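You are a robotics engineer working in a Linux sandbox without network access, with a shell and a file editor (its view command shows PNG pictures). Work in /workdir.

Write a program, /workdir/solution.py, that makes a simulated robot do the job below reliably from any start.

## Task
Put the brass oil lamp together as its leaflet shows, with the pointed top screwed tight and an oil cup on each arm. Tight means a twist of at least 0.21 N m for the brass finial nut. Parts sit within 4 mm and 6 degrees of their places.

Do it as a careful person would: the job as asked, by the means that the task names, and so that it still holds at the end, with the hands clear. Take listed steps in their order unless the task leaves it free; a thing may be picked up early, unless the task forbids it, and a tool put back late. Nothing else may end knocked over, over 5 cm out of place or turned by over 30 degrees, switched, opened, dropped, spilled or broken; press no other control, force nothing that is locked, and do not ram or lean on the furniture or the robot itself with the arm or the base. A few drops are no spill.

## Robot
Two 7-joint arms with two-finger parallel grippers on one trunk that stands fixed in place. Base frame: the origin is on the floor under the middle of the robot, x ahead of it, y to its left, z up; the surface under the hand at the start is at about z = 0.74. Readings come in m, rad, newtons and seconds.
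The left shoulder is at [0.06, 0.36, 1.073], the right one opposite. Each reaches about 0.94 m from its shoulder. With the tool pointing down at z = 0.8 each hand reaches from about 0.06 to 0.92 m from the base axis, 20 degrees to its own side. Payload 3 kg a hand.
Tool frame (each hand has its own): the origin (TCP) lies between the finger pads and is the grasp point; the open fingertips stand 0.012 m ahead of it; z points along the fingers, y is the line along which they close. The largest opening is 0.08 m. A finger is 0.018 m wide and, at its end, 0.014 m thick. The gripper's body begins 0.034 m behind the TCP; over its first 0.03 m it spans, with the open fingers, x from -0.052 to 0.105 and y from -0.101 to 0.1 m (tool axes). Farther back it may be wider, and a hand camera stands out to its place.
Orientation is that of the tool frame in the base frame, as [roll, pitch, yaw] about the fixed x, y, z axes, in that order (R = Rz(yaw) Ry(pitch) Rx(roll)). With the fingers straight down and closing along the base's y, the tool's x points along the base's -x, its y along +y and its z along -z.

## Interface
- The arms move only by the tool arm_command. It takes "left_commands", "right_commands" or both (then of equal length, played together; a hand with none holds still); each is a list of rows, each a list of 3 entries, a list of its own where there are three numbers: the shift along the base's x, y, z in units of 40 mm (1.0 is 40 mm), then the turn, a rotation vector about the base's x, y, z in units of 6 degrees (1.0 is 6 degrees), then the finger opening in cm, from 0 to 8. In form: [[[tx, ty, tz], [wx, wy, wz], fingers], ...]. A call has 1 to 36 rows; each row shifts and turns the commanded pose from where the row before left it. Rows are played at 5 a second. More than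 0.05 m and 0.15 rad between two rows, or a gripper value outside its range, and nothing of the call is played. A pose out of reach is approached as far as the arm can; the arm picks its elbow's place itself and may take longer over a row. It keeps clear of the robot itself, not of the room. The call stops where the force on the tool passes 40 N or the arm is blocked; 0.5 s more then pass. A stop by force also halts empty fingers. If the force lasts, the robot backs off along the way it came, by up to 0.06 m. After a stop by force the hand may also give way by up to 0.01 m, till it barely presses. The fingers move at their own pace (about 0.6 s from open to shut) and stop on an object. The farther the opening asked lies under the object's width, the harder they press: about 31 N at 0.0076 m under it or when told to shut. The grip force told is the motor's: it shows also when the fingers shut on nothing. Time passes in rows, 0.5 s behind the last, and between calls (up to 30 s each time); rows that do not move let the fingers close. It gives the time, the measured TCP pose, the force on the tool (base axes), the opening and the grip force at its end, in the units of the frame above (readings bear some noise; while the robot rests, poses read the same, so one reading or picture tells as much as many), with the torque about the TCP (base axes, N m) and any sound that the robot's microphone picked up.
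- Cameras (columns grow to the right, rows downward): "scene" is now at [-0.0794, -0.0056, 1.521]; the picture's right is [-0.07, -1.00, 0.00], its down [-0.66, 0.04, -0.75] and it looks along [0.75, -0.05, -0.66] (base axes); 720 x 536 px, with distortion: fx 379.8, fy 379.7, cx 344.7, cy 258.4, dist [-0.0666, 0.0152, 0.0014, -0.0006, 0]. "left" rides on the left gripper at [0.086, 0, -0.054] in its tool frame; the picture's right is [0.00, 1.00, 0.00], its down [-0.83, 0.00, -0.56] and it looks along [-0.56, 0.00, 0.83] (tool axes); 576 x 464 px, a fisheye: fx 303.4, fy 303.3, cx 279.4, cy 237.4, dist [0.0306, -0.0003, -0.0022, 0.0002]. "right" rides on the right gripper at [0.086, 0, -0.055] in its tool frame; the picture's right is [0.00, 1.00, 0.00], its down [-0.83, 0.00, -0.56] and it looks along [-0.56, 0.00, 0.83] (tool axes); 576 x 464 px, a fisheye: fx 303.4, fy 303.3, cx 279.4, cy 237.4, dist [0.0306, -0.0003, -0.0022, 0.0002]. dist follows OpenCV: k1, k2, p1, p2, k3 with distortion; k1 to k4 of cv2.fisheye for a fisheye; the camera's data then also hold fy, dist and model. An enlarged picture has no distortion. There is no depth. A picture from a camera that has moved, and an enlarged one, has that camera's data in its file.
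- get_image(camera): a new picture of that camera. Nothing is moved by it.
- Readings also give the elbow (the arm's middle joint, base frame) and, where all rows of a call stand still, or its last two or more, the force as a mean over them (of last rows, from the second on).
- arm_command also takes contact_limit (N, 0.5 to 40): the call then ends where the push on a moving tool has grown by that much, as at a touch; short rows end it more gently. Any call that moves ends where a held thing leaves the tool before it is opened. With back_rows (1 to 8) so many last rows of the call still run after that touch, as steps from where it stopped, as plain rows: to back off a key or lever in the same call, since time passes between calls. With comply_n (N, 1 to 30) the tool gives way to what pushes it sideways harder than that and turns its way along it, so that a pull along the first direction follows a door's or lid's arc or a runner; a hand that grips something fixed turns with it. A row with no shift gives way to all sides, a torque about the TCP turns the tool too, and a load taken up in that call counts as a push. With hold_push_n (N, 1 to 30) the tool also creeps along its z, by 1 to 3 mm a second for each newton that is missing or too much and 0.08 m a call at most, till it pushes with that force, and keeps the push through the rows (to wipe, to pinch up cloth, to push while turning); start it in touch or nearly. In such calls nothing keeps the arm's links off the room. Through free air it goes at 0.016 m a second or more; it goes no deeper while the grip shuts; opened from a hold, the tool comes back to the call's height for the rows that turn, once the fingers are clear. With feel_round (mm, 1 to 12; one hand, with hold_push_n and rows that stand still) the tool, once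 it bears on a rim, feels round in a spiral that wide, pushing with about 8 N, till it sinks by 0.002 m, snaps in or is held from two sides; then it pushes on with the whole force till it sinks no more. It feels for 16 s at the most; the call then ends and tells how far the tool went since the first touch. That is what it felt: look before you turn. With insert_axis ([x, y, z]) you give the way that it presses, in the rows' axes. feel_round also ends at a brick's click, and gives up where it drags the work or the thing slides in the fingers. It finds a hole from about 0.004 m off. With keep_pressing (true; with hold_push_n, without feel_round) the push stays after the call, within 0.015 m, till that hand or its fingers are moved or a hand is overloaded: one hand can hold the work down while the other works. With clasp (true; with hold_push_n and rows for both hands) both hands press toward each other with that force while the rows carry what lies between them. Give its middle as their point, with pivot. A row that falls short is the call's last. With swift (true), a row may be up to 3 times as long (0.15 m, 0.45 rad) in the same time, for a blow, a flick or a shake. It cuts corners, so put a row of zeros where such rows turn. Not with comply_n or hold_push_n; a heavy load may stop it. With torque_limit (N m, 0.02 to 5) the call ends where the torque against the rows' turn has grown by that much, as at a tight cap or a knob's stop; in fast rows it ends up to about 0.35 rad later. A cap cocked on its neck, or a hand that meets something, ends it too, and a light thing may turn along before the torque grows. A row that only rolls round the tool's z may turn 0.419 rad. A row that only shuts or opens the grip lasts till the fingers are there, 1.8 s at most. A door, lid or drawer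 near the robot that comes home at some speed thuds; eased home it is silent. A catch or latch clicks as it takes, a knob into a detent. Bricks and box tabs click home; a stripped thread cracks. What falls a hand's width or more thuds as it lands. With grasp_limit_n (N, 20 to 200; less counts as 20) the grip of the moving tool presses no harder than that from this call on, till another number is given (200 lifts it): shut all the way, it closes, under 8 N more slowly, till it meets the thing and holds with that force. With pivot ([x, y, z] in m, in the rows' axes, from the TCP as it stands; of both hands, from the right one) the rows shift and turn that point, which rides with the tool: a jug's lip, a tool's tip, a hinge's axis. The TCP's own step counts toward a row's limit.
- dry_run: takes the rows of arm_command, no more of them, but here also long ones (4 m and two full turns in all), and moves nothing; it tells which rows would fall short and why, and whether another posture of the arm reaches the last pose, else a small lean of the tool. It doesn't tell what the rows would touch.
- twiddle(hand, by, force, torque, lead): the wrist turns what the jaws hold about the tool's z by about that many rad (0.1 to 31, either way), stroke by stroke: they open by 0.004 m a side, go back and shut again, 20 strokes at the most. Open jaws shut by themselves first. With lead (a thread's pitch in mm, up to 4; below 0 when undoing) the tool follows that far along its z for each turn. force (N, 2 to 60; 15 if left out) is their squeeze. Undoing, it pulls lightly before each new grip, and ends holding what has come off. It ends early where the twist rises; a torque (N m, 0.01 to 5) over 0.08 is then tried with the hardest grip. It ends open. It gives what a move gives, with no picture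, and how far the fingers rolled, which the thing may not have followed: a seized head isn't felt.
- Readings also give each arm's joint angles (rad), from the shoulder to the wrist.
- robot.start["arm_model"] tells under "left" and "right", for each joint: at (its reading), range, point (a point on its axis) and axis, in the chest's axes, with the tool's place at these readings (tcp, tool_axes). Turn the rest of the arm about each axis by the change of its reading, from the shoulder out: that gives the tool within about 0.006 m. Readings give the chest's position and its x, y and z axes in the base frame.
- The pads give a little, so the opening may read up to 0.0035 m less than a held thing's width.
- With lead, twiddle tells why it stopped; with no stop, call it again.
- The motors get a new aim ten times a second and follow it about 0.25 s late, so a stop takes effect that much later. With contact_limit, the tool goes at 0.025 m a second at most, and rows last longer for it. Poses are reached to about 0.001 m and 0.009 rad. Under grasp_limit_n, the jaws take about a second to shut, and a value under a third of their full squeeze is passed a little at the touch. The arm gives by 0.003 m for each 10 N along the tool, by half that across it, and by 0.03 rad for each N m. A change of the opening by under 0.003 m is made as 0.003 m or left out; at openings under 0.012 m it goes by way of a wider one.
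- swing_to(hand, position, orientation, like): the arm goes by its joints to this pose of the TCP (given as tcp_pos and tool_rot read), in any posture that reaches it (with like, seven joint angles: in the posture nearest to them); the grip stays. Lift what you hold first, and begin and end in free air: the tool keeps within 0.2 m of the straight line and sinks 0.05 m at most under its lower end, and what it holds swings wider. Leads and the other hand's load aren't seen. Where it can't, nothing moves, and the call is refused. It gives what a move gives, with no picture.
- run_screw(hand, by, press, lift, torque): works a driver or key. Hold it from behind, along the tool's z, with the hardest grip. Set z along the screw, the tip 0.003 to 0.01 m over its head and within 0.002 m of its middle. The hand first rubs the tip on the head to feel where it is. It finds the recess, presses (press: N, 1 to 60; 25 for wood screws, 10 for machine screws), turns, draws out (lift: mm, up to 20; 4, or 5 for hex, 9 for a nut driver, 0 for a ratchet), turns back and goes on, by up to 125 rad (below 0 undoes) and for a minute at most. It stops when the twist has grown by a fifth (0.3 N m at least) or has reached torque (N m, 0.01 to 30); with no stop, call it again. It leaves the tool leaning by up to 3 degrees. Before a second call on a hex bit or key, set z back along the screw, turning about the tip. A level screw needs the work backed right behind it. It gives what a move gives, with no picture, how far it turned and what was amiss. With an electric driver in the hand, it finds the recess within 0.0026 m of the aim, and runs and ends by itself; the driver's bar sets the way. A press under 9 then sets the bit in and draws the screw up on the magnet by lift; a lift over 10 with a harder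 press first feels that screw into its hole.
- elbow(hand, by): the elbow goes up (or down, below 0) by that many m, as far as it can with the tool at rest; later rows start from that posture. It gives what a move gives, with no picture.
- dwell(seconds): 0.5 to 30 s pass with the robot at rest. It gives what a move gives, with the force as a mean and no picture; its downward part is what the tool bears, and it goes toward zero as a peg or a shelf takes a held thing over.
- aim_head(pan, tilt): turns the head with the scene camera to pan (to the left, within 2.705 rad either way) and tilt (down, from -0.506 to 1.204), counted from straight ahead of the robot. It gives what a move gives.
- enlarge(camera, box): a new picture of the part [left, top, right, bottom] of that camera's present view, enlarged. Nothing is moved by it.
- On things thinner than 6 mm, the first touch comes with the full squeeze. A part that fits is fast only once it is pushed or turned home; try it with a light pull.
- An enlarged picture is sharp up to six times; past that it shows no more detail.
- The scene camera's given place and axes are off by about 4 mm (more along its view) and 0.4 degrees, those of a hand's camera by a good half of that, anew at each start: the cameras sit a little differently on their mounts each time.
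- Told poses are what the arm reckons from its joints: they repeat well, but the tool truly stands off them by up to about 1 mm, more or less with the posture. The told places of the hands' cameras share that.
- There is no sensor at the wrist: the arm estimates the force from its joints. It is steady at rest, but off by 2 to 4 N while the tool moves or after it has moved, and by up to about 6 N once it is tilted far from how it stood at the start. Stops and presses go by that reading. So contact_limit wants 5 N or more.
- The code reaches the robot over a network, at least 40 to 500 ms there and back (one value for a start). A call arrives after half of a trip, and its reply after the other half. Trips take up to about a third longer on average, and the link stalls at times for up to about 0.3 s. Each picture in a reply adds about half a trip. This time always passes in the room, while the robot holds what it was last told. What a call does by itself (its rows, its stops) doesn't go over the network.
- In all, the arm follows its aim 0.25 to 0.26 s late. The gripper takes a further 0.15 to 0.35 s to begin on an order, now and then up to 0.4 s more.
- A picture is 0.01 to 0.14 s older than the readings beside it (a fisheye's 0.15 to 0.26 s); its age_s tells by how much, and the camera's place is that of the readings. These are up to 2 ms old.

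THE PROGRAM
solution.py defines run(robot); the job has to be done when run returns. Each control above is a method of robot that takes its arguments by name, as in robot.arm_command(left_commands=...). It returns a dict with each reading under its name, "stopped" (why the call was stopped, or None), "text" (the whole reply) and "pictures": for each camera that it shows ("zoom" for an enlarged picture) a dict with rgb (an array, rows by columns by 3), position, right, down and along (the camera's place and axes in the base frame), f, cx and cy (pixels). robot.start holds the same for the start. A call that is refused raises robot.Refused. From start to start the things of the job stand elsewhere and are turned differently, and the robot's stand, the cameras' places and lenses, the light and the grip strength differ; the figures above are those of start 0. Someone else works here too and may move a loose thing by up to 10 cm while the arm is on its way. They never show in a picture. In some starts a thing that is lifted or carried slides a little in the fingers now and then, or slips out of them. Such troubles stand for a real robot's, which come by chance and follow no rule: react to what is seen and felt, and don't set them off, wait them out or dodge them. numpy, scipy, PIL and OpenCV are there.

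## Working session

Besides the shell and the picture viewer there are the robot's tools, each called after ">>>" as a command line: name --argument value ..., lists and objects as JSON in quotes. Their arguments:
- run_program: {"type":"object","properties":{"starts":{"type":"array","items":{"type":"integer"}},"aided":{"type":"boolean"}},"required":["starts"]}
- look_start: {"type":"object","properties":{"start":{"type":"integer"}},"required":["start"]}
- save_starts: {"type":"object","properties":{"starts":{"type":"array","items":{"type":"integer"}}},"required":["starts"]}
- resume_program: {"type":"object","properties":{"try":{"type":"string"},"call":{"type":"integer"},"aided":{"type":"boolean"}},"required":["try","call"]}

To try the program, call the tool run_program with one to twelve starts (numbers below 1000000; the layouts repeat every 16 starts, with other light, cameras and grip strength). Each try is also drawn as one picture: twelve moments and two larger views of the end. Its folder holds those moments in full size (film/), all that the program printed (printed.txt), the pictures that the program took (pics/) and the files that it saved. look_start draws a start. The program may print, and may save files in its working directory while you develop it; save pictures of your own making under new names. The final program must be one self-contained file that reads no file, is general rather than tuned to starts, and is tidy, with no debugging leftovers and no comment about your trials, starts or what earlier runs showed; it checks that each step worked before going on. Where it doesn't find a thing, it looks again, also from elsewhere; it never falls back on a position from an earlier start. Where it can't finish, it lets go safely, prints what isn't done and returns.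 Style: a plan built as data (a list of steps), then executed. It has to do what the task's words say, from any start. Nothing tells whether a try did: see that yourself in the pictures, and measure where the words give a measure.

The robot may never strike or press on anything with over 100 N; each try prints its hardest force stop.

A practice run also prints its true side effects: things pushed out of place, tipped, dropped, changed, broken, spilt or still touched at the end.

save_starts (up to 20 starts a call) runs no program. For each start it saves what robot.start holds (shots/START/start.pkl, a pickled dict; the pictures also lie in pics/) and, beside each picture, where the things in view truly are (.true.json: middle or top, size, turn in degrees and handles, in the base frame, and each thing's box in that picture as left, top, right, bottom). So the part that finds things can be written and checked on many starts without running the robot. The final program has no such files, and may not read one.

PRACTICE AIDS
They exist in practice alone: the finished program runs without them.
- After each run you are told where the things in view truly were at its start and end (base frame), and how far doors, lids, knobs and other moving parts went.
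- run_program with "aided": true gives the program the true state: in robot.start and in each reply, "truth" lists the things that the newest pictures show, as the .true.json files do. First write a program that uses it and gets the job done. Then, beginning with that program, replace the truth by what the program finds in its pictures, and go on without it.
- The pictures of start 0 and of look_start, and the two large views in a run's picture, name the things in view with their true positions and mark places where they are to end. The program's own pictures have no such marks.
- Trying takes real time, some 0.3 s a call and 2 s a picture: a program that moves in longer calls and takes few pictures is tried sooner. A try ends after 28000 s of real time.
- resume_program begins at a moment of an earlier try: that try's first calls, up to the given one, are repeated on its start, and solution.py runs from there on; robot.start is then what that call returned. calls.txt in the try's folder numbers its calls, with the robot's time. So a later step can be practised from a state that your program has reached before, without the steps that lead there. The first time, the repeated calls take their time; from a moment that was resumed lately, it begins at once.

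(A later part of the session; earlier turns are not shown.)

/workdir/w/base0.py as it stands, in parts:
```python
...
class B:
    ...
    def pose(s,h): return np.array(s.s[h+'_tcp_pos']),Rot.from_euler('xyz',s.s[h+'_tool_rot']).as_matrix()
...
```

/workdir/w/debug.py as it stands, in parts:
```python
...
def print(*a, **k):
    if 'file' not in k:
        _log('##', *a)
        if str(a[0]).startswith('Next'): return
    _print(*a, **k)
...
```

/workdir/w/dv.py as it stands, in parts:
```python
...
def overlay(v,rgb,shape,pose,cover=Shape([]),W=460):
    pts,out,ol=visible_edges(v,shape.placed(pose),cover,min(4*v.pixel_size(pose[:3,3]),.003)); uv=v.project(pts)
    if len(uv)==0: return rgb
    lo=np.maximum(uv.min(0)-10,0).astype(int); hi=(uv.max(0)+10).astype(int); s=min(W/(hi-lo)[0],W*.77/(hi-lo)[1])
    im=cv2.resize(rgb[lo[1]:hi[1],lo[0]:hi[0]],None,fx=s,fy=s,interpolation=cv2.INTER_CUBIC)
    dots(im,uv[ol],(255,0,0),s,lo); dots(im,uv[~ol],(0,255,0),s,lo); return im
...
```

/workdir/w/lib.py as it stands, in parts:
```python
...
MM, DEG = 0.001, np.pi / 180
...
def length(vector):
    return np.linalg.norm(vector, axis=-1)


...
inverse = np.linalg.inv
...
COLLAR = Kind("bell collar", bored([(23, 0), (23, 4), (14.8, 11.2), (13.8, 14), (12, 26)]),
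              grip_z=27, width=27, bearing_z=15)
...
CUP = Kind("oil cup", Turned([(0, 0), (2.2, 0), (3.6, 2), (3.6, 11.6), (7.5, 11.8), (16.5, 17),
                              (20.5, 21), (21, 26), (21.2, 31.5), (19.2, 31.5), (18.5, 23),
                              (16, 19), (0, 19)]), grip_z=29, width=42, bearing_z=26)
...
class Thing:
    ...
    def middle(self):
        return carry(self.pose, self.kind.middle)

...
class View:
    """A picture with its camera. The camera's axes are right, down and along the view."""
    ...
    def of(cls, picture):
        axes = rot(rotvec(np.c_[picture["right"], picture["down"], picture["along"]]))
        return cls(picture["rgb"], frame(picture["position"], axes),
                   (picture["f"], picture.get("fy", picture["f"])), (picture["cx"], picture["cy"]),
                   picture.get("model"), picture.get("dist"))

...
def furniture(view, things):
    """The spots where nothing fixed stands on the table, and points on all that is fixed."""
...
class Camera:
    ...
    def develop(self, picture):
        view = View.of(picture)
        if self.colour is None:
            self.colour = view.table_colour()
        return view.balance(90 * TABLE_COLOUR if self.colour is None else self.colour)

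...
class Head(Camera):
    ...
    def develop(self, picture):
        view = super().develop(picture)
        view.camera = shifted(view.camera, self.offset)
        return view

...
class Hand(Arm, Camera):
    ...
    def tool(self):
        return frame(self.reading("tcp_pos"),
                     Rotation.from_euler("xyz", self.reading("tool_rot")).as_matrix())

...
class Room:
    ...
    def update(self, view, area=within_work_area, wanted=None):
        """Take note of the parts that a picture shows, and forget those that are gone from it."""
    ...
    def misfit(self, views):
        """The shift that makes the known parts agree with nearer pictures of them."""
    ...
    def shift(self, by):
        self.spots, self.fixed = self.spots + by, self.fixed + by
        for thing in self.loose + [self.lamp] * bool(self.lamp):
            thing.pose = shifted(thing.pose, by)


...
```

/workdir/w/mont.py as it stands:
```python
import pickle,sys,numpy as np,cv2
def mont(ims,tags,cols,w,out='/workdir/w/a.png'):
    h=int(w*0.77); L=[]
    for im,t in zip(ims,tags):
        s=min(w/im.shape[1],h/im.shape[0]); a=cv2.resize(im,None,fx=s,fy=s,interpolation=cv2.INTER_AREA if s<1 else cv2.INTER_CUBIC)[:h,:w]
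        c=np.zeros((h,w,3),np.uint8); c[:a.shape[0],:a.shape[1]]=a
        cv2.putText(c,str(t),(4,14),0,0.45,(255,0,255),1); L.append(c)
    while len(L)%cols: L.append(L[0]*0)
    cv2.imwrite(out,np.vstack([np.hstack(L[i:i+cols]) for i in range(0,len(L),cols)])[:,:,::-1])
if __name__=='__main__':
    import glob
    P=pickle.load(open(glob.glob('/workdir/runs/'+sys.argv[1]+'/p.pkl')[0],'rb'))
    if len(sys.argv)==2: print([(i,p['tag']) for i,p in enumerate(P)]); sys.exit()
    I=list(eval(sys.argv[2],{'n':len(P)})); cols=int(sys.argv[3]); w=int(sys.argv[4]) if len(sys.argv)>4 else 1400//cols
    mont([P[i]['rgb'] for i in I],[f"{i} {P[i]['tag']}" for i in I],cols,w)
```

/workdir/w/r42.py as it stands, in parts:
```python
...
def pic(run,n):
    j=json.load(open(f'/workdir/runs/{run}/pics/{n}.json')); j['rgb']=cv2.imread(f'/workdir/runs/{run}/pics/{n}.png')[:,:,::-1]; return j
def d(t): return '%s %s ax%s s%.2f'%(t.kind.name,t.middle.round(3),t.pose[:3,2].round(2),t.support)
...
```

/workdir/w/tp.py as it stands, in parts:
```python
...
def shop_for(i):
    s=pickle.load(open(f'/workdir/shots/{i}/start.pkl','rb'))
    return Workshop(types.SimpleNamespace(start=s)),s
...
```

View /workdir/w/a.png

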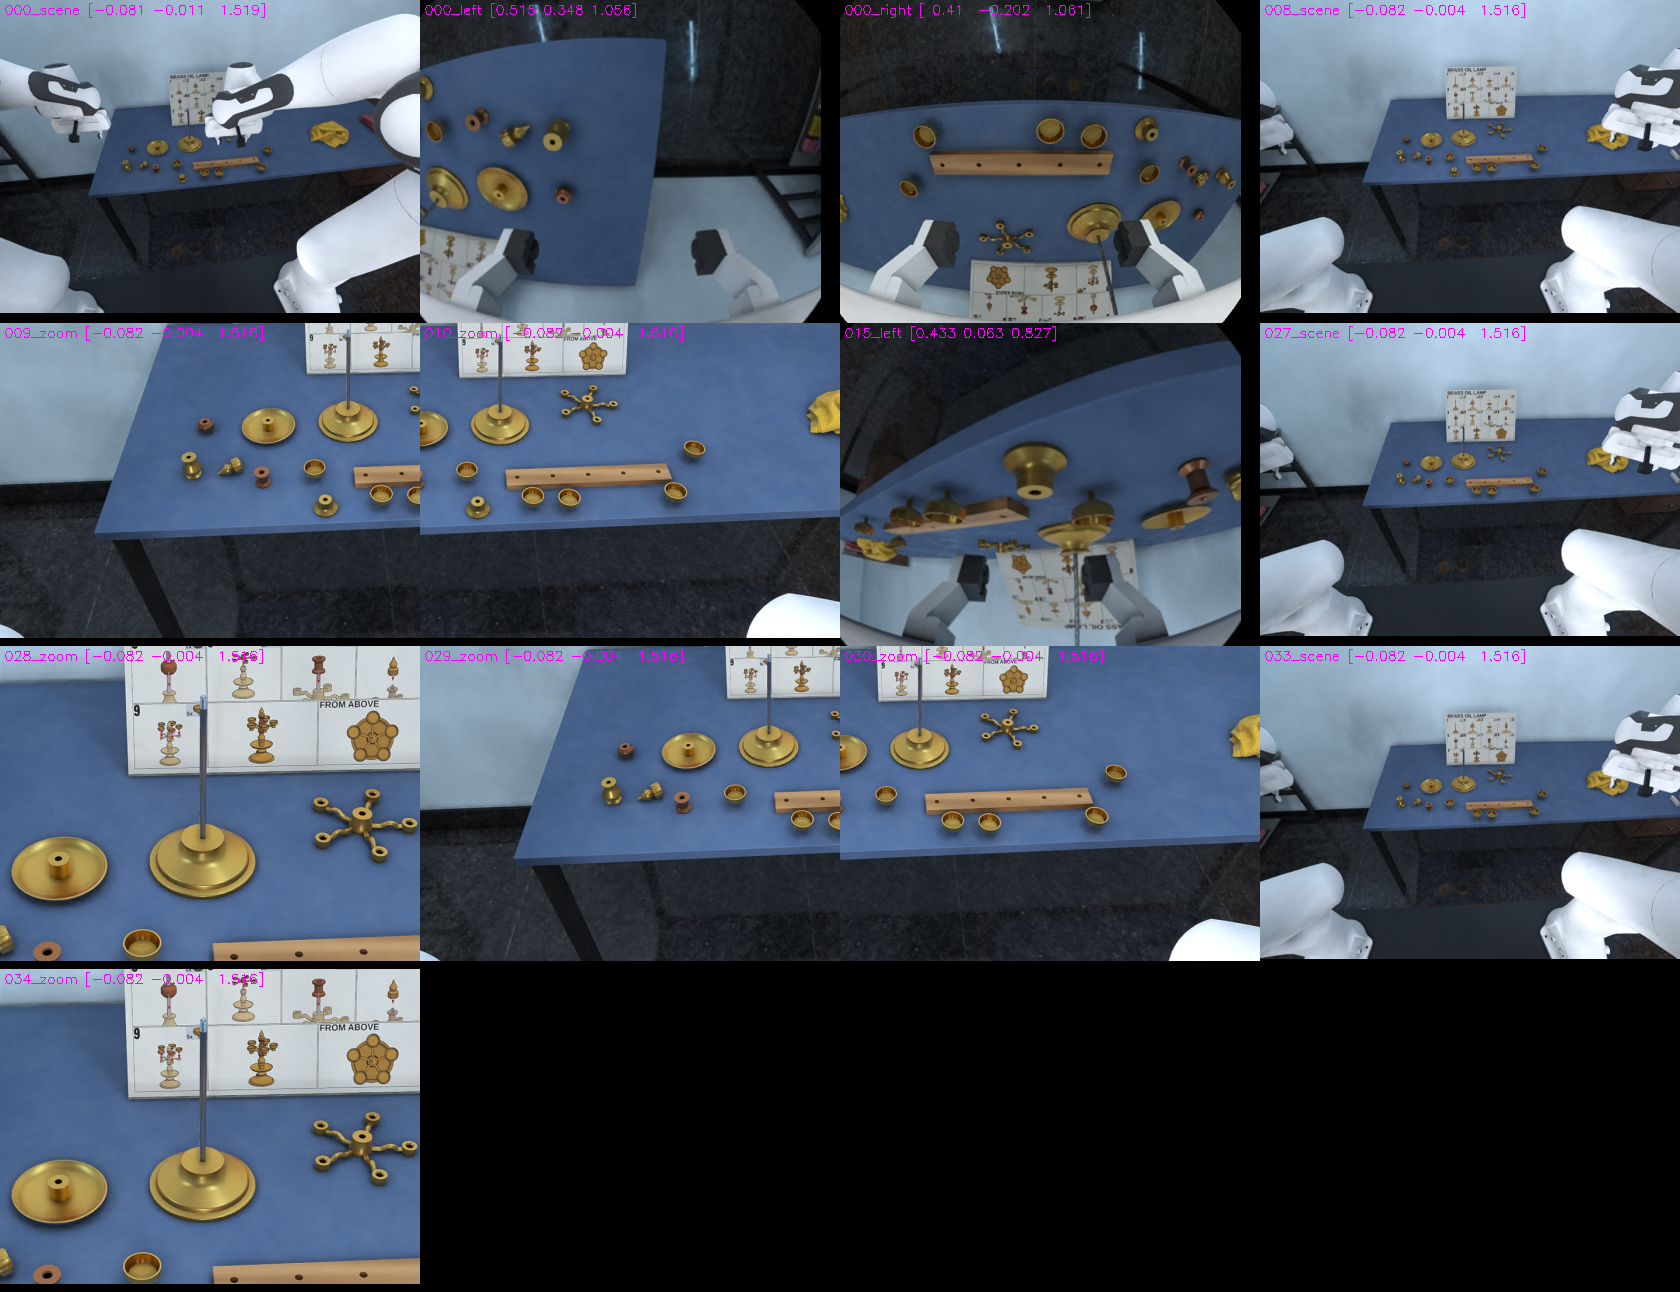

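```bash
cd /workdir/w && cat r20.py | head -50; echo ------; cat r42.py | head -30; cat ../runs/048_start7027/pics/015_left.json; ls ../shots | tr '\n' ' '
```

```text
from r42 import *
R='041_start5020'; shop,s=shop_for(5020); room=shop.room
def sethand(h,p,gap):
    s0=shop.link.robot.start; M=inverse(tool(s0,h.name))@View.of(s0['pictures'][h.name]).camera
    T=View.of(p).camera@inverse(M); r=h.link.readings
    r[h.name+'_tcp_pos']=T[:3,3]; r[h.name+'_tool_rot']=Rotation.from_matrix(T[:3,:3]).as_euler('xyz'); r[h.name+'_finger_gap']=gap
    return h.develop(p)
def st_(s): return '(%.3f %.3f %.3f y%.0f t%.0f)'%(*s[:3],s[3]/DEG,s[4]/DEG)
for n in ('009_zoom','010_zoom'): room.update(shop.head.develop(pic(R,n)))
room.spots,room.fixed=furniture(shop.head.develop(pic(R,'008_scene')),room.loose+room.built)
m=room.misfit([h.first_view for h in shop.hands]); shop.head.offset+=m; room.shift(m); print(m)
room.loose=[t for t in room.loose if t.kind not in STACK[:5]]; L=room.lamp; L.stack=STACK[:5]
print([d(t) for t in room.loose])
cup=max((t for t in room.loose if t.kind is CUP),key=lambda t:t.middle[0])
mv=shop.lamp_move(cup); print(mv[0].name,st_(mv[1]),mv[2])
L.pose=frame(mv[2]); h=shop.hands[1]
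print(L.sight(sethand(h,pic(R,'154_right'),.065)),L.place)
print([(st_(g.stance),round(g.cost,1)) for hh in shop.hands for g in grasps(hh,room,cup)])
v=sethand(h,pic(R,'160_right'),.062); print(st_(h.stance))
f=room.update(v,lambda p:length(p-cup.middle)<.14,CUP); print([d(t) for t in f])
print([d(t) for t in room.loose])
for t in f: print([(st_(g.stance),round(g.cost,1)) for hh in shop.hands for g in grasps(hh,room,t)])
F=room.fixed[(length(room.fixed[:,:2]-cup.middle[:2])<.16)&(room.fixed[:,2]>.85)]; print(np.unique(F[:,:2].round(3),axis=0).tolist())
------
from tp import *
import json
def pic(run,n):
    j=json.load(open(f'/workdir/runs/{run}/pics/{n}.json')); j['rgb']=cv2.imread(f'/workdir/runs/{run}/pics/{n}.png')[:,:,::-1]; return j
def d(t): return '%s %s ax%s s%.2f'%(t.kind.name,t.middle.round(3),t.pose[:3,2].round(2),t.support)
if __name__=='__main__':
  for i in (5020,):
    for t in layout(i): print(t['name'],np.round(t['centre'],3),end='; ')
    print()
  R='041_start5042'; shop,s=shop_for(5042); room=shop.room
  L=room.lamp=Lamp(frame([.75,-.14,TABLE_Z])); L.stack=list(STACK); L.finial_rise=0; L.tight=True
  v=shop.head.develop(pic(R,'378_zoom')); print(L.sight(v),L.place); L.review(v); print(L.cups)
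  for a,b in (('377_scene','380_zoom'),('427_scene','430_zoom')):
    v=shop.head.develop(pic(R,b)); room.update(v); print([d(t) for t in room.loose])
    room.spots,room.fixed=furniture(shop.head.develop(pic(R,a)),room.loose+room.built)
    for t in room.loose: print(len(grasps(shop.hands[1],room,t)),len(fingertip_grasps(shop.hands[1],room,t)))
  room.update(v,wanted=CUP); print([d(t) for t in room.loose])
  t=room.loose[0]; F=room.fixed[length(room.fixed-t.middle)<.06]; print(F[:,:2].round(3).tolist())
  ims=[overlay(v,pic(R,b)['rgb'],CUP,t.pose)]
  for n in ('415_right','419_right'): ims.append(pic(R,n)['rgb'])
  mont(ims,['']*3,3,500)
{"position": [0.4334, 0.0629, 0.8268], "right": [0.4978, 0.8673, 0.0015], "down": [0.3493, -0.2022, 0.9149], "along": [0.7938, -0.4549, -0.4036], "f": 303.4, "cx": 279.4, "cy": 237.4, "fy": 303.3, "dist": [0.0306, -0.0003, -0.0022, 0.0002], "model": "fisheye", "age_s": 0.183}0 1 10 1002 1003 11 12 13 14 15 16 17 18 19 2 20 20007 20009 21 22 23 25 3 34 39 4 5 50 5020 5042 6 7 8 9 
```

```bash
cd /workdir/w && cat debug.py; cat dv.py | head -40
```

```text
# ======== DEV ONLY
import pickle, time, traceback, functools
np.set_printoptions(suppress=True, precision=3, linewidth=200)
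_G = dict(link=None, pics=[], log=open('log.txt', 'w'), shop=None, truth=[])
_NAMES = {'foot': FOOT, 'collar': COLLAR, 'dish': DISH, 'vase': VASE, 'bead': BEAD, 'bracket': BRACKET, 'reel': REEL, 'finial': FINIAL, 'oil cup': CUP}
def _log(*a):
    print('%6.1f c%d p%d' % (_G['link'].readings['time_s'] if _G['link'] else 0, _G.get('n', 0), len(_G['pics']) - 1), *a, file=_G['log'], flush=True)
def _st(s): return '(%.4f %.4f %.4f y%.0f t%.1f)' % (*s[:3], s[3] / DEG, s[4] / DEG)
def _err(kind, pose):
    T = [t for t in _G['truth'] if any(k in t['name'] and v is kind for k, v in _NAMES.items())]
    m = carry(pose, Z * .119 if kind is FOOT else Z * .015 if kind is CUP else kind.middle)
    if not T: return ''
    t = min(T, key=lambda t: length(t['centre'] - m)); return 'ERR %s tt %s' % (((m - t['centre']) / MM).round(1), t['tilt'])
def _wrap(cls, name, after):
    f = getattr(cls, name)
    def g(*a, **k):
        try: r = f(*a, **k)
        except Setback as e:
            if not getattr(e, 'seen', 0): e.seen = 1; _log('SETBACK in', name, e)
            raise
        after(r, *a, **k); return r
    setattr(cls, name, g)
def _call(r, link, control, **k):
    _G['link'] = link; _G['n'] = _G.get('n', 0) + 1
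    if control in ('get_image', 'enlarge'):
        p = dict(r['pictures']['zoom' if control == 'enlarge' else k['camera']]); p['cam'] = k['camera']; _G['truth'] = r.get('truth', [])
        p['tag'] = '/'.join([f.name for f in traceback.extract_stack() if f.name not in ('g', '_call', 'look', '__call__', '<lambda>')][-2:])
        p['state'] = {a: b for a, b in link.readings.items() if a not in ('pictures', 'arm_model')}
        s = _G['shop']; L = s.room.lamp
        p['lamp'] = L and (L.pose, [x.name for x in L.stack], set(L.cups), L.finial_rise, L.tight); p['loose'] = [(t.kind.name, t.pose, t.support) for t in s.room.loose]
        p['held'] = {h.name: h.held and (h.held.kind.name, h.held.pose) for h in s.hands}; p['room'] = (s.room.spots, s.room.fixed); p['offset'] = s.head.offset.copy(); p['call'] = _G['n']
        _G['pics'].append(p)
    if r['stopped'] and 'as much as was asked' not in r['stopped']: _log('   stopped:', r['stopped'][:150])
    if control in ('elbow', 'swing_to'): _log('  ', control.upper(), k['hand'], k.get('by', ''), np.round(link.readings[k['hand'] + '_joint angles'], 1))
    for l in r['text'].split('\n'):
        if 'heard' in l or 'out of reach' in l or (control == 'twiddle' and not l.startswith(('left', 'right', 'chest', 'head', 'time'))): _log('   TXT', l[:250])
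_wrap(Link, '__call__', _call)
def _mv(r, h, s, pace, **k):
    _log('  TOUCH' if r else '  move', h.name[0], _st(h.stance), 'off', ((h.stance - s[-1])[:3] / MM).round(1), 'F', h.reading('contact_force'), 'gap', h.gap, *(['q', h.reading('joint angles').round(1)] if pace == BRISK else []))
_wrap(Hand, 'follow', _mv)
_wrap(Hand, 'shut', lambda r, h: _log('  shut', h.gap, h.reading('grip_force'), h.reading('contact_force')))
_wrap(Hand, 'see_load', lambda r, h, v: _log('  load', h.held.kind.name, 'sup %.2f' % h.held.support, 'padin', (carry(inverse(h.held.pose), PAD) / MM).round(1), 'uptilt %.1f' % (upright_tilt(h.held.pose) / DEG), _err(h.held.kind, h.tool @ h.held.pose)))
_wrap(Lamp, 'sight', lambda r, L, v, **k: _log('  sight', r, L.place.round(4), 'yaw %.1f' % (np.arctan2(L.pose[1, 0], L.pose[0, 0]) / DEG), 'sup %.2f' % fit(v, combined(L.things).placed(inverse(L.pose)), L.pose, (1, 1, 0, 0, 0, 0))[1], _err(FOOT, L.pose)))
_wrap(Lamp, 'evidence', lambda r, L, v, t: _log('  evidence', t.kind.name, '%.2f' % r, _err(t.kind, t.pose)))
_wrap(Room, 'update', lambda r, *a, **k: _log('  found', '; '.join('%s%s %s %.2f' % (t.kind.name, '' if t.upright else '(z%.1f az%.0f)' % (t.pose[2, 2], np.arctan2(t.pose[1, 2], t.pose[0, 2]) / DEG), t.middle[:2], t.support) for t in r)))
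_wrap(Room, 'misfit', lambda r, *a: _log('  misfit', r))
for _n in ('twist_held', 'better_stands'): _wrap(Workshop, _n, lambda r, *a, _n=_n: _log(' ', _n, str(r).replace('\n', '')))
Workshop.twist_held = staticmethod(Workshop.twist_held)
_wrap(Workshop, 'line_up_on_rod', lambda r, s, h, n: _log('  lined up', r, s.room.lamp.place.round(4), _err(FOOT, s.room.lamp.pose)))
def _before(cls, name, txt):
    f = getattr(cls, name)
    def g(*a, **k):
        _log(name.upper().replace('REACH_FOR', 'PICK'), txt(*a, **k)); return f(*a, **k)
    setattr(cls, name, g)
_before(Workshop, 'reach_for', lambda s, g, *a: '%s %s %s cost %.1f' % (g.thing.kind.name, g.hand.name, _st(g.stance), g.cost))
for _n in ('survey', 'set_down', 'draw_nearer', 'stand_back', 'slide_down', 'slide_lamp'): _before(Workshop, _n, lambda *a: '')
_rb = rod_offset
def rod_offset(*a):
    r = _rb(*a); _log('  bearing', r and '%.1f' % (r / MM)); return r
_init = Workshop.__init__
def _init2(s, robot):
    _G['shop'] = s
    if RESUME:
        real = robot.start; first = pickle.load(open('/workdir/runs/%s/start.pkl' % RESUME[0], 'rb'))
        class R:
            start = first
            def __getattr__(_, n): return getattr(robot, n)
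        _init(s, R()); s.link.readings.update(real)
        p = pickle.load(open('/workdir/runs/%s/p.pkl' % RESUME[0], 'rb'))[RESUME[1]]; K = {k.name: k for k in KINDS}
        L = s.room.lamp = Lamp(p['lamp'][0]); L.stack = [K[n] for n in p['lamp'][1]]; L.cups, L.finial_rise, L.tight = p['lamp'][2:]
        s.room.loose = [Thing(K[n], a, b) for n, a, b in p['loose']]; s.room.spots, s.room.fixed = p['room']; s.head.offset = p['offset']
    else:
        _init(s, robot); pickle.dump(dict(robot.start), open('start.pkl', 'wb'))
    _G['link'] = s.link; [setattr(h, 'opening', h.gap) for h in s.hands if RESUME]; _log('mount', [(h.mount / MM).round(1) for h in s.hands])
Workshop.__init__ = _init2
_print = print
def print(*a, **k):
    if 'file' not in k:
        _log('##', *a)
        if str(a[0]).startswith('Next'): return
    _print(*a, **k)
_run = run
def run(robot):
    t0 = time.time()
    try: _run(robot)
    except Exception: print(traceback.format_exc()[-900:])
    finally:
        pickle.dump(_G['pics'], open('p.pkl', 'wb')); _log('real', time.time() - t0, 'cpu', time.process_time())
RESUME = None

# deliberate drops, to exercise the recovery
DROP_P = 0; DROP_KINDS = None
_rng = np.random.default_rng(); _dropped = Counter(); _due = {}
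_lift = Workshop.lift
def _lift2(s, h):
    k = h.held.kind
    _due.clear()
    if _rng.random() < DROP_P and _dropped[k] < (3 if k is CUP else 1) and (DROP_KINDS is None or k in DROP_KINDS): _due[h.name] = int(_rng.integers(6, 24))
    return _lift(s, h)
Workshop.lift = _lift2
_play = Hand.play
def _play2(h, shifts, turns, **o):
    if h.held and h.name in _due and not o:
        n = _due[h.name]; _due[h.name] -= len(shifts)
        if n < min(len(shifts), 33):
            del _due[h.name]; k = h.held.kind; _dropped[k] += 1
            rows = [[(a / 0.04).tolist(), (b / (6 * DEG)).tolist(), 0 if i < n else 100 * h.gap + 0.7] for i, (a, b) in enumerate(zip(shifts, turns))][:n + 3]
            h.link('arm_command', **{h.name + '_commands': rows}); h.held = None; h.rest()
            _log('DROPPED', k.name, _st(h.stance)); _print('DROP', k.name)
            raise Setback('dropped')
    return _play(h, shifts, turns, **o)
Hand.play = _play2
import sys,os,pickle,glob; sys.path.insert(0,'/workdir/w')
from lib import *
from mont import mont
def tool(st,h): return frame(st[h+'_tcp_pos'],Rotation.from_euler('xyz',st[h+'_tool_rot']).as_matrix())
def load(r): return pickle.load(open(glob.glob('/workdir/runs/'+r+'/p.pkl')[0],'rb'))
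def starts(): return [(i,pickle.load(open(f'/workdir/shots/{i}/start.pkl','rb'))) for i in sorted(os.listdir('/workdir/shots'),key=int)]
NAMES={'foot':FOOT,'collar':COLLAR,'dish':DISH,'vase':VASE,'bead':BEAD,'bracket':BRACKET,'reel':REEL,'finial':FINIAL,'oil cup':CUP}
def kind_of(n):
    for k,v in NAMES.items():
        if k in n: return v
def dots(im,uv,col,s=1,o=(0,0),r=1):
    for u in uv: cv2.circle(im,tuple(np.int32(np.round(((u-o+.5)*s-.5)*16))),r*16,col,-1,cv2.LINE_AA,4)
def true_thing(t):
    k=kind_of(t['name'])
    if k is None: return
    R=about(Z,t['yaw']*DEG)@about(Y,t['tilt']*DEG)
    c=np.array(t['centre']); mid=Z*.119 if k is FOOT else Z*.015 if k is CUP else k.middle
    return Thing(k,frame(c-R@mid,R))
def handview(p,err,tc):
    h=p['cam']; st=p['state']; v=View.of(p); T=tool(st,h)
    v.camera=shifted(v.camera,T[:3,:3]@err); v.cover=hand_shape(st[h+'_finger_gap']).placed(T)
    c=v.table_colour(); v.balance(tc if c is None else tc*c.sum()/tc.sum()); return v,T
def calib(i):
    s=pickle.load(open(f'/workdir/shots/{i}/start.pkl','rb'))
    return {h:(mount_error(View.of(s['pictures'][h]),tool(s,h),s[h+'_finger_gap']),View.of(s['pictures'][h]).table_colour()) for h in ('left','right')}
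def overlay(v,rgb,shape,pose,cover=Shape([]),W=460):
    pts,out,ol=visible_edges(v,shape.placed(pose),cover,min(4*v.pixel_size(pose[:3,3]),.003)); uv=v.project(pts)
    if len(uv)==0: return rgb
    lo=np.maximum(uv.min(0)-10,0).astype(int); hi=(uv.max(0)+10).astype(int); s=min(W/(hi-lo)[0],W*.77/(hi-lo)[1])
    im=cv2.resize(rgb[lo[1]:hi[1],lo[0]:hi[0]],None,fx=s,fy=s,interpolation=cv2.INTER_CUBIC)
    dots(im,uv[ol],(255,0,0),s,lo); dots(im,uv[~ol],(0,255,0),s,lo); return im
def judge(found,truth,v,tol=.015):
    T=[t for t in map(true_thing,truth) if t]; out=[]; sup=[]
    for f in found:
        m=[t for t in T if t.kind is f.kind and length(t.middle-f.middle)<tol and abs(t.pose[2,2]-f.pose[2,2])<.2]
        if m: T.remove(m[0]); sup.append(round(f.support,2))
        else: out.append(f'FALSE {f.kind.name} {f.middle.round(2)} z{f.pose[2,2]:.1f} {f.support:.2f}')
    for t in T:
        S=t.shape.surface
        if v.shows(v.project(S)).mean()>.95 and v.cover.blocks(S,v.eye).mean()<.2: out.append(f'MISS {t.kind.name} {t.middle.round(2)} d{length(t.middle-v.eye):.2f}')
```

>>> save_starts --starts '[7027,7010,5032,5039,5058]'

```text
shots/7027: start.pkl, pics/000_scene.true.json, pics/000_right.true.json, pics/000_left.true.json
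shots/7010: start.pkl, pics/000_scene.true.json, pics/000_right.true.json, pics/000_left.true.json
shots/5032: start.pkl, pics/000_scene.true.json, pics/000_right.true.json, pics/000_left.true.json
shots/5039: start.pkl, pics/000_scene.true.json, pics/000_right.true.json, pics/000_left.true.json
shots/5058: start.pkl, pics/000_scene.true.json, pics/000_right.true.json, pics/000_left.true.json
```

```bash
cd /workdir/w && cat tp.py | head -40; for s in 5032 5039 5058; do echo $s; grep -n -B12 aim_head ../runs/047_start$s/calls.txt | awk -F'[-:]' '{print $2}' | tail -27 | head -13 | tr '\n' ';'; echo; done
```

```text
# offline plan check on true layouts
from dv import *
import types,time,lib
def shop_for(i):
    s=pickle.load(open(f'/workdir/shots/{i}/start.pkl','rb'))
    return Workshop(types.SimpleNamespace(start=s)),s
import json
def layout(i):
    T={}
    for f in glob.glob(f'/workdir/shots/{i}/pics/*.true.json')+glob.glob(f'/workdir/shots/{i}/*.true.json'):
        j=json.load(open(f))
        for t in (j if isinstance(j,list) else j['things']): T[tuple(t['centre'])]=t
    return list(T.values())
if __name__=='__main__':
  for i in sys.argv[1:]:
    t0=time.time(); shop,s=shop_for(i); room=shop.room; raw=layout(i); T=[t for t in map(true_thing,raw) if t]
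    room.lamp=lamp=Lamp(frame([t for t in T if t.kind is FOOT][0].pose[:3,3])); room.loose=[t for t in T if t.kind is not FOOT]
    v=shop.head.develop(s['pictures']['scene']); room.spots,room.fixed=furniture(v,T)
    hull=ConvexHull(room.spots[:,:2]).equations; G=grid(np.arange(.25,1.2,.0125),np.arange(-.7,.7,.0125),[TABLE_Z]); G=G[(G[:,:2]@hull[:,:2].T+hull[:,2]).max(1)<1e-6]
    F=[]
    for t in raw:
        if 'rail' in t['name']: F.append(carry(frame(t['centre'],about(Z,t['yaw']*DEG)),grid(np.arange(-.12,.121,.01),[-.015,0,.015],[.007])))
    room.fixed=np.vstack(F+[room.fixed[room.fixed[:,0]>1.0],[[1.5,0,.74]]]); room.spots=G[cKDTree(room.fixed[:,:2]).query(G[:,:2])[0]>.01]
    out=[f'L{i} n{len(room.loose)} {lamp.place[:2].round(2)}']
    def draw(hand,stance,st):
        lamp.pose=frame(st,lamp.pose[:3,:3]); out.append(f'MOVE{st[:2].round(2)}{hand.name[0]}{stance[4]/DEG:.0f}'); return True
    shop.draw_lamp=draw
    for kind in STACK[1:]+[CUP]*5:
        if kind is BRACKET: shop.place_lamp(); out.append('d=%.3f/%.3f'%tuple(h.distance(lamp.place) for h in shop.hands))
        c=sorted([t for t in room.loose if t.kind is kind],key=lambda c:-shop.lamp_hand.distance(c.middle))
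        if not c: out.append('-'); lamp.stack+=[kind]*(kind is not CUP); continue
        th=c[0]; pl=socket_places if kind is CUP else rod_places
        for _ in range(3):
            for th in c+c[:1]:
                d,ind=shop.rate_grasps(th,pl)
                if d or len(c)==1: break
            if not(not d and (th.upright or not ind) and shop.place_lamp(th)): break
        if d or ind:
            cost,g=min(d or ind,key=lambda o:o[0]); out.append('%s%s:%s%.0f/%.0f'%('' if d else 'RE-',kind.name.split()[-1][:4],g.hand.name[0],g.stance[4]/DEG,cost))
        else: out.append(('PINCH-' if any(fingertip_grasps(h,room,th) for h in shop.hands) else 'FAIL-')+kind.name)
5032
237 708.9 s arm_command;238 712.0 s arm_command;239 712.3 s get_image;240 724.4 s arm_command;241 724.6 s get_image;242 729.4 s arm_command;243 732.7 s arm_command;244 734.9 s arm_command;245 736.4 s arm_command;246 738.7 s arm_command;247 743.1 s arm_command;248 744.4 s swing_to;249 745.6 s aim_head;
5039
227 687.1 s get_image;228 699.5 s arm_command;229 703.7 s arm_command;230 703.9 s get_image;231 706.8 s arm_command;232 710.2 s arm_command;233 712.3 s arm_command;234 714.0 s arm_command;235 716.4 s arm_command;236 721.0 s arm_command;237 722.0 s elbow;238 723.3 s swing_to;239 724.5 s aim_head;
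5058
306 953.1 s arm_command;307 954.7 s arm_command;308 957.5 s arm_command;309 957.9 s get_image;310 968.9 s arm_command;311 971.9 s arm_command;312 972.4 s get_image;313 976.5 s arm_command;314 980.1 s arm_command;315 982.5 s arm_command;316 984.2 s arm_command;317 988.6 s arm_command;318 990.0 s aim_head;
```

```bash
cd /workdir/w && cat > rr.py <<'E'
from r42 import *
np.set_printoptions(suppress=True,precision=4,linewidth=200)
def st_(s): return '(%.4f %.4f %.4f y%.0f t%.0f)'%(*s[:3],s[3]/DEG,s[4]/DEG)
def sethand(shop,h,p,gap):
    s0=shop.link.robot.start; M=inverse(tool(s0,h.name))@View.of(s0['pictures'][h.name]).camera
    T=View.of(p).camera@inverse(M); r=h.link.readings
    r[h.name+'_tcp_pos']=T[:3,3]; r[h.name+'_tool_rot']=Rotation.from_matrix(T[:3,:3]).as_euler('xyz'); r[h.name+'_finger_gap']=gap
    return h.develop(p)
def names(R): return [f.split('/')[-1][:-4] for f in sorted(glob.glob(f'/workdir/runs/{R}/pics/*.png'),key=lambda f:int(f.split('/')[-1].split('_')[0]))]
def begin(R):
    shop,s=shop_for(int(R.split('start')[1])); room=shop.room; N=names(R)[3:]
    for n in N[1:3]: room.update(shop.head.develop(pic(R,n)))
    room.spots,room.fixed=furniture(shop.head.develop(pic(R,N[0])),room.loose+room.built)
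    m=room.misfit([h.first_view for h in shop.hands]); shop.head.offset+=m; room.shift(m)
    return shop,room
E
cat > /tmp/a.py <<'E'
from rr import *
ims=[];T=[]
for R,n,kind,true in (('048_start7027','015_left',COLLAR,(.551,-.005)),('047_start5032','284_right',CUP,(.78,-.381)),('047_start5039','272_right',CUP,(.723,-.194)),('047_start5058','362_right',CUP,(.686,-.365))):
    shop,room=begin(R); h=shop.hands['right' in n]
    old=min((t for t in room.loose if t.kind is kind),key=lambda t:length(t.middle[:2]-true)); print(R,'true',true,'old',d(old))
    if kind is CUP: room.loose=[t for t in room.loose if t.kind is CUP]
    v=sethand(shop,h,pic(R,n),kind.width+.02); print(' stance',st_(h.stance),'mount',h.mount/MM)
    t0=time.time(); f=room.update(v,lambda p:length(p-old.middle)<.14,kind); print(' ',[d(t) for t in f],time.time()-t0)
    t=min((t for t in f if t.kind is kind),key=lambda t:length(t.middle[:2]-true)); print('  ',t.pose[:3,3])
    ims.append(overlay(v,pic(R,n)['rgb'].copy(),kind,t.pose)); T.append(R)
mont(ims,T,4,400)
E
PYTHONPATH=. python3 /tmp/a.py
```

```text
Traceback (most recent call last):
  File "/tmp/a.py", line 1, in <module>
    from rr import *
  File "/workdir/w/rr.py", line 1, in <module>
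    from r42 import *
  File "/workdir/w/r42.py", line 1, in <module>
    from tp import *
  File "/workdir/w/tp.py", line 2, in <module>
    from dv import *
  File "/workdir/w/dv.py", line 2, in <module>
    from lib import *
  File "/workdir/w/lib.py", line 13, in <module>
    import cv2
ModuleNotFoundError: No module named 'cv2'
```

View /workdir/w/a.png

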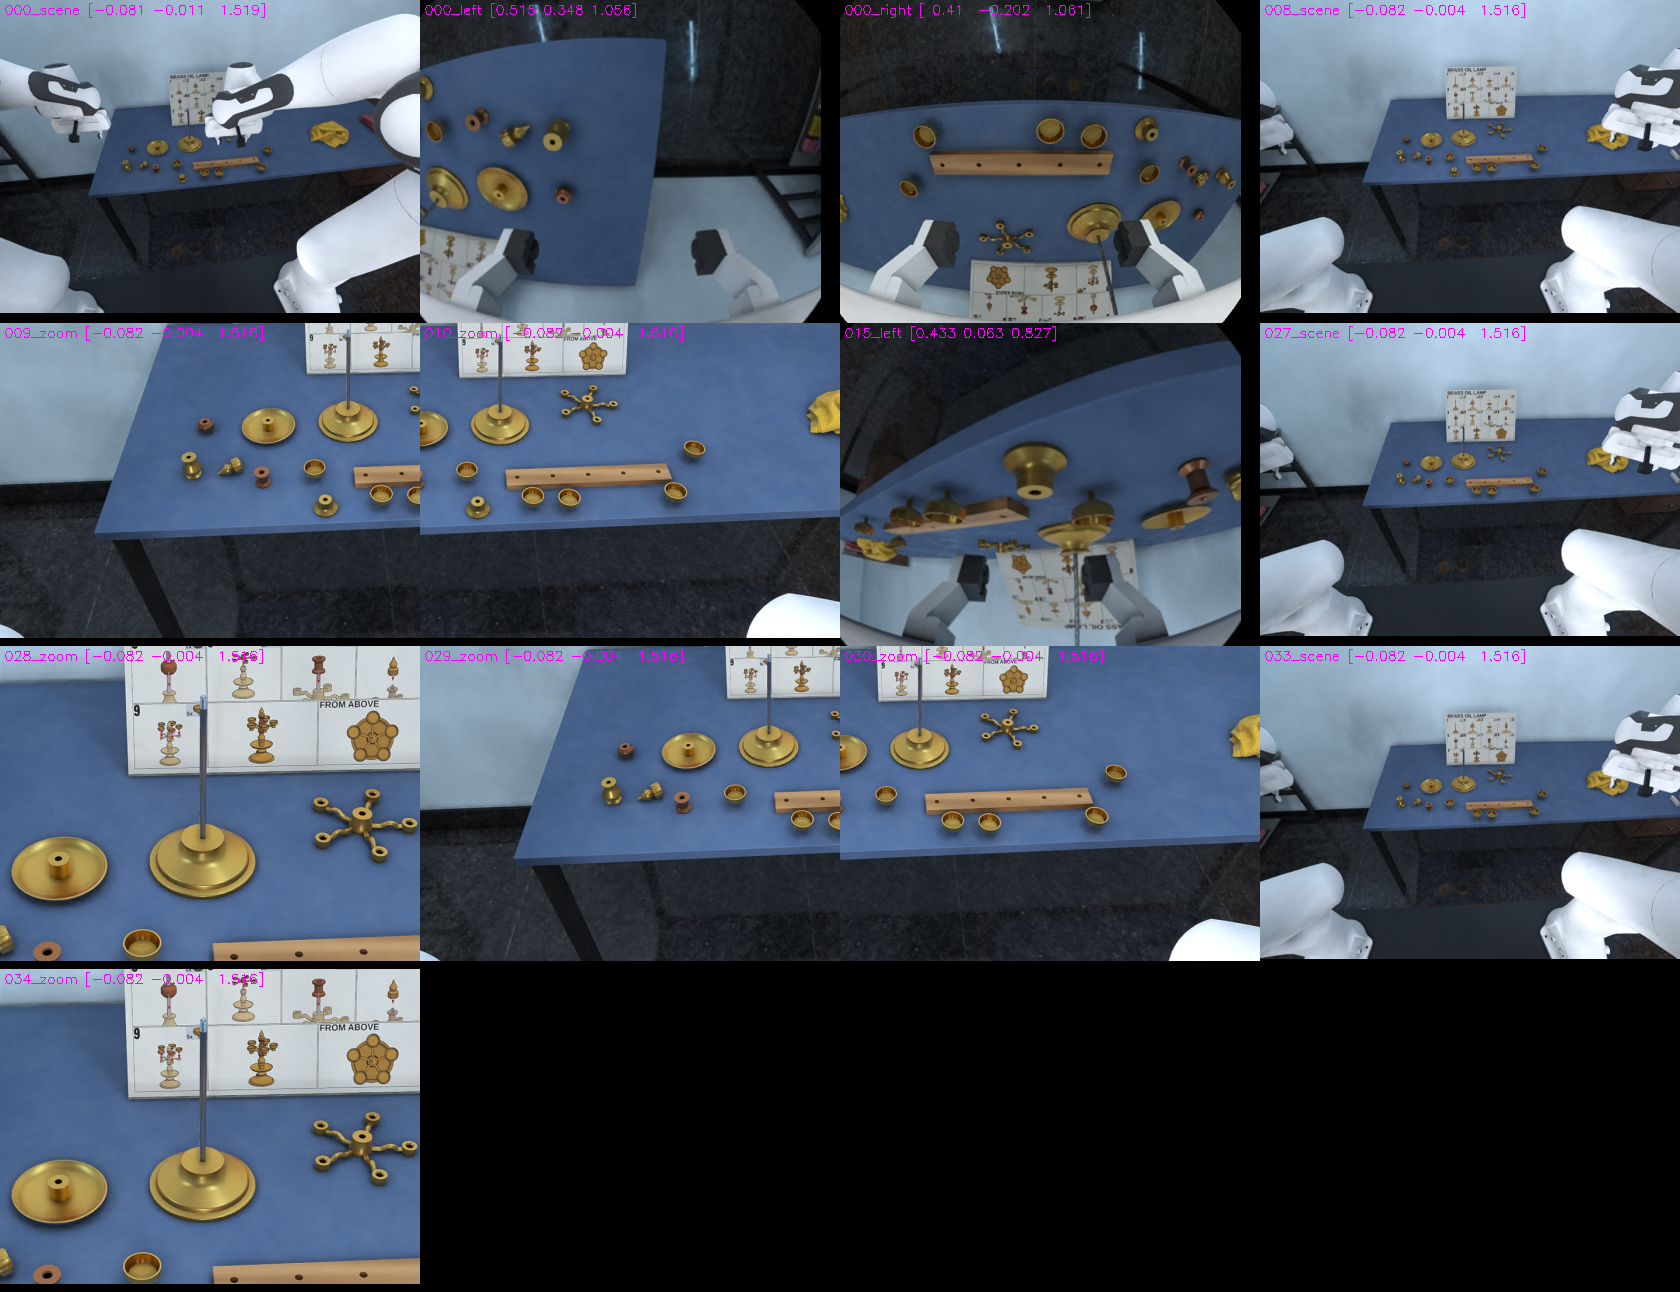

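```bash
cd /workdir/w && python3 - < /tmp/a.py
```

```text
048_start7027 true (0.551, -0.005) old bell collar [ 0.551 -0.006  0.753] ax[0. 0. 1.] s0.79
 stance (0.5230 0.0103 0.8231 y-30 t32) mount [ 0.24 -1.1   5.84]
  ['bell collar [ 0.551 -0.005  0.753] ax[0. 0. 1.] s0.82', 'oil cup [0.634 0.013 0.754] ax[0. 0. 1.] s0.62', 'reel stem [0.624 0.117 0.756] ax[0. 0. 1.] s0.65', 'oil cup [ 0.557 -0.113  0.754] ax[0. 0. 1.] s0.49'] 10.786497592926025
   [ 0.5509 -0.0055  0.74  ]
047_start5032 true (0.78, -0.381) old oil cup [ 0.786 -0.379  0.756] ax[0. 0. 1.] s0.75
 stance (0.7598 -0.3857 0.8274 y15 t24) mount [ 0.48 -0.86 -4.26]
  ['oil cup [ 0.78  -0.382  0.755] ax[0. 0. 1.] s0.68', 'oil cup [ 0.687 -0.48   0.756] ax[0. 0. 1.] s0.58'] 2.7675294876098633
   [ 0.7803 -0.3815  0.7391]
047_start5039 true (0.723, -0.194) old oil cup [ 0.723 -0.193  0.756] ax[0. 0. 1.] s0.75
 stance (0.7368 -0.2164 0.8280 y-60 t-24) mount [ 0.98  0.   -7.36]
  ['oil cup [ 0.724 -0.194  0.755] ax[0. 0. 1.] s0.86', 'oil cup [ 0.632 -0.225  0.756] ax[0. 0. 1.] s0.50'] 3.6677701473236084
   [ 0.7235 -0.1936  0.7395]
047_start5058 true (0.686, -0.365) old oil cup [ 0.686 -0.365  0.756] ax[0. 0. 1.] s0.70
 stance (0.6691 -0.3572 0.8311 y-30 t16) mount [ 2.5  -0.66 -3.28]
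  ['oil cup [ 0.649 -0.299  0.754] ax[0. 0. 1.] s0.74', 'oil cup [ 0.685 -0.367  0.755] ax[0. 0. 1.] s0.73'] 19.973038911819458
   [ 0.6852 -0.3668  0.7388]
```

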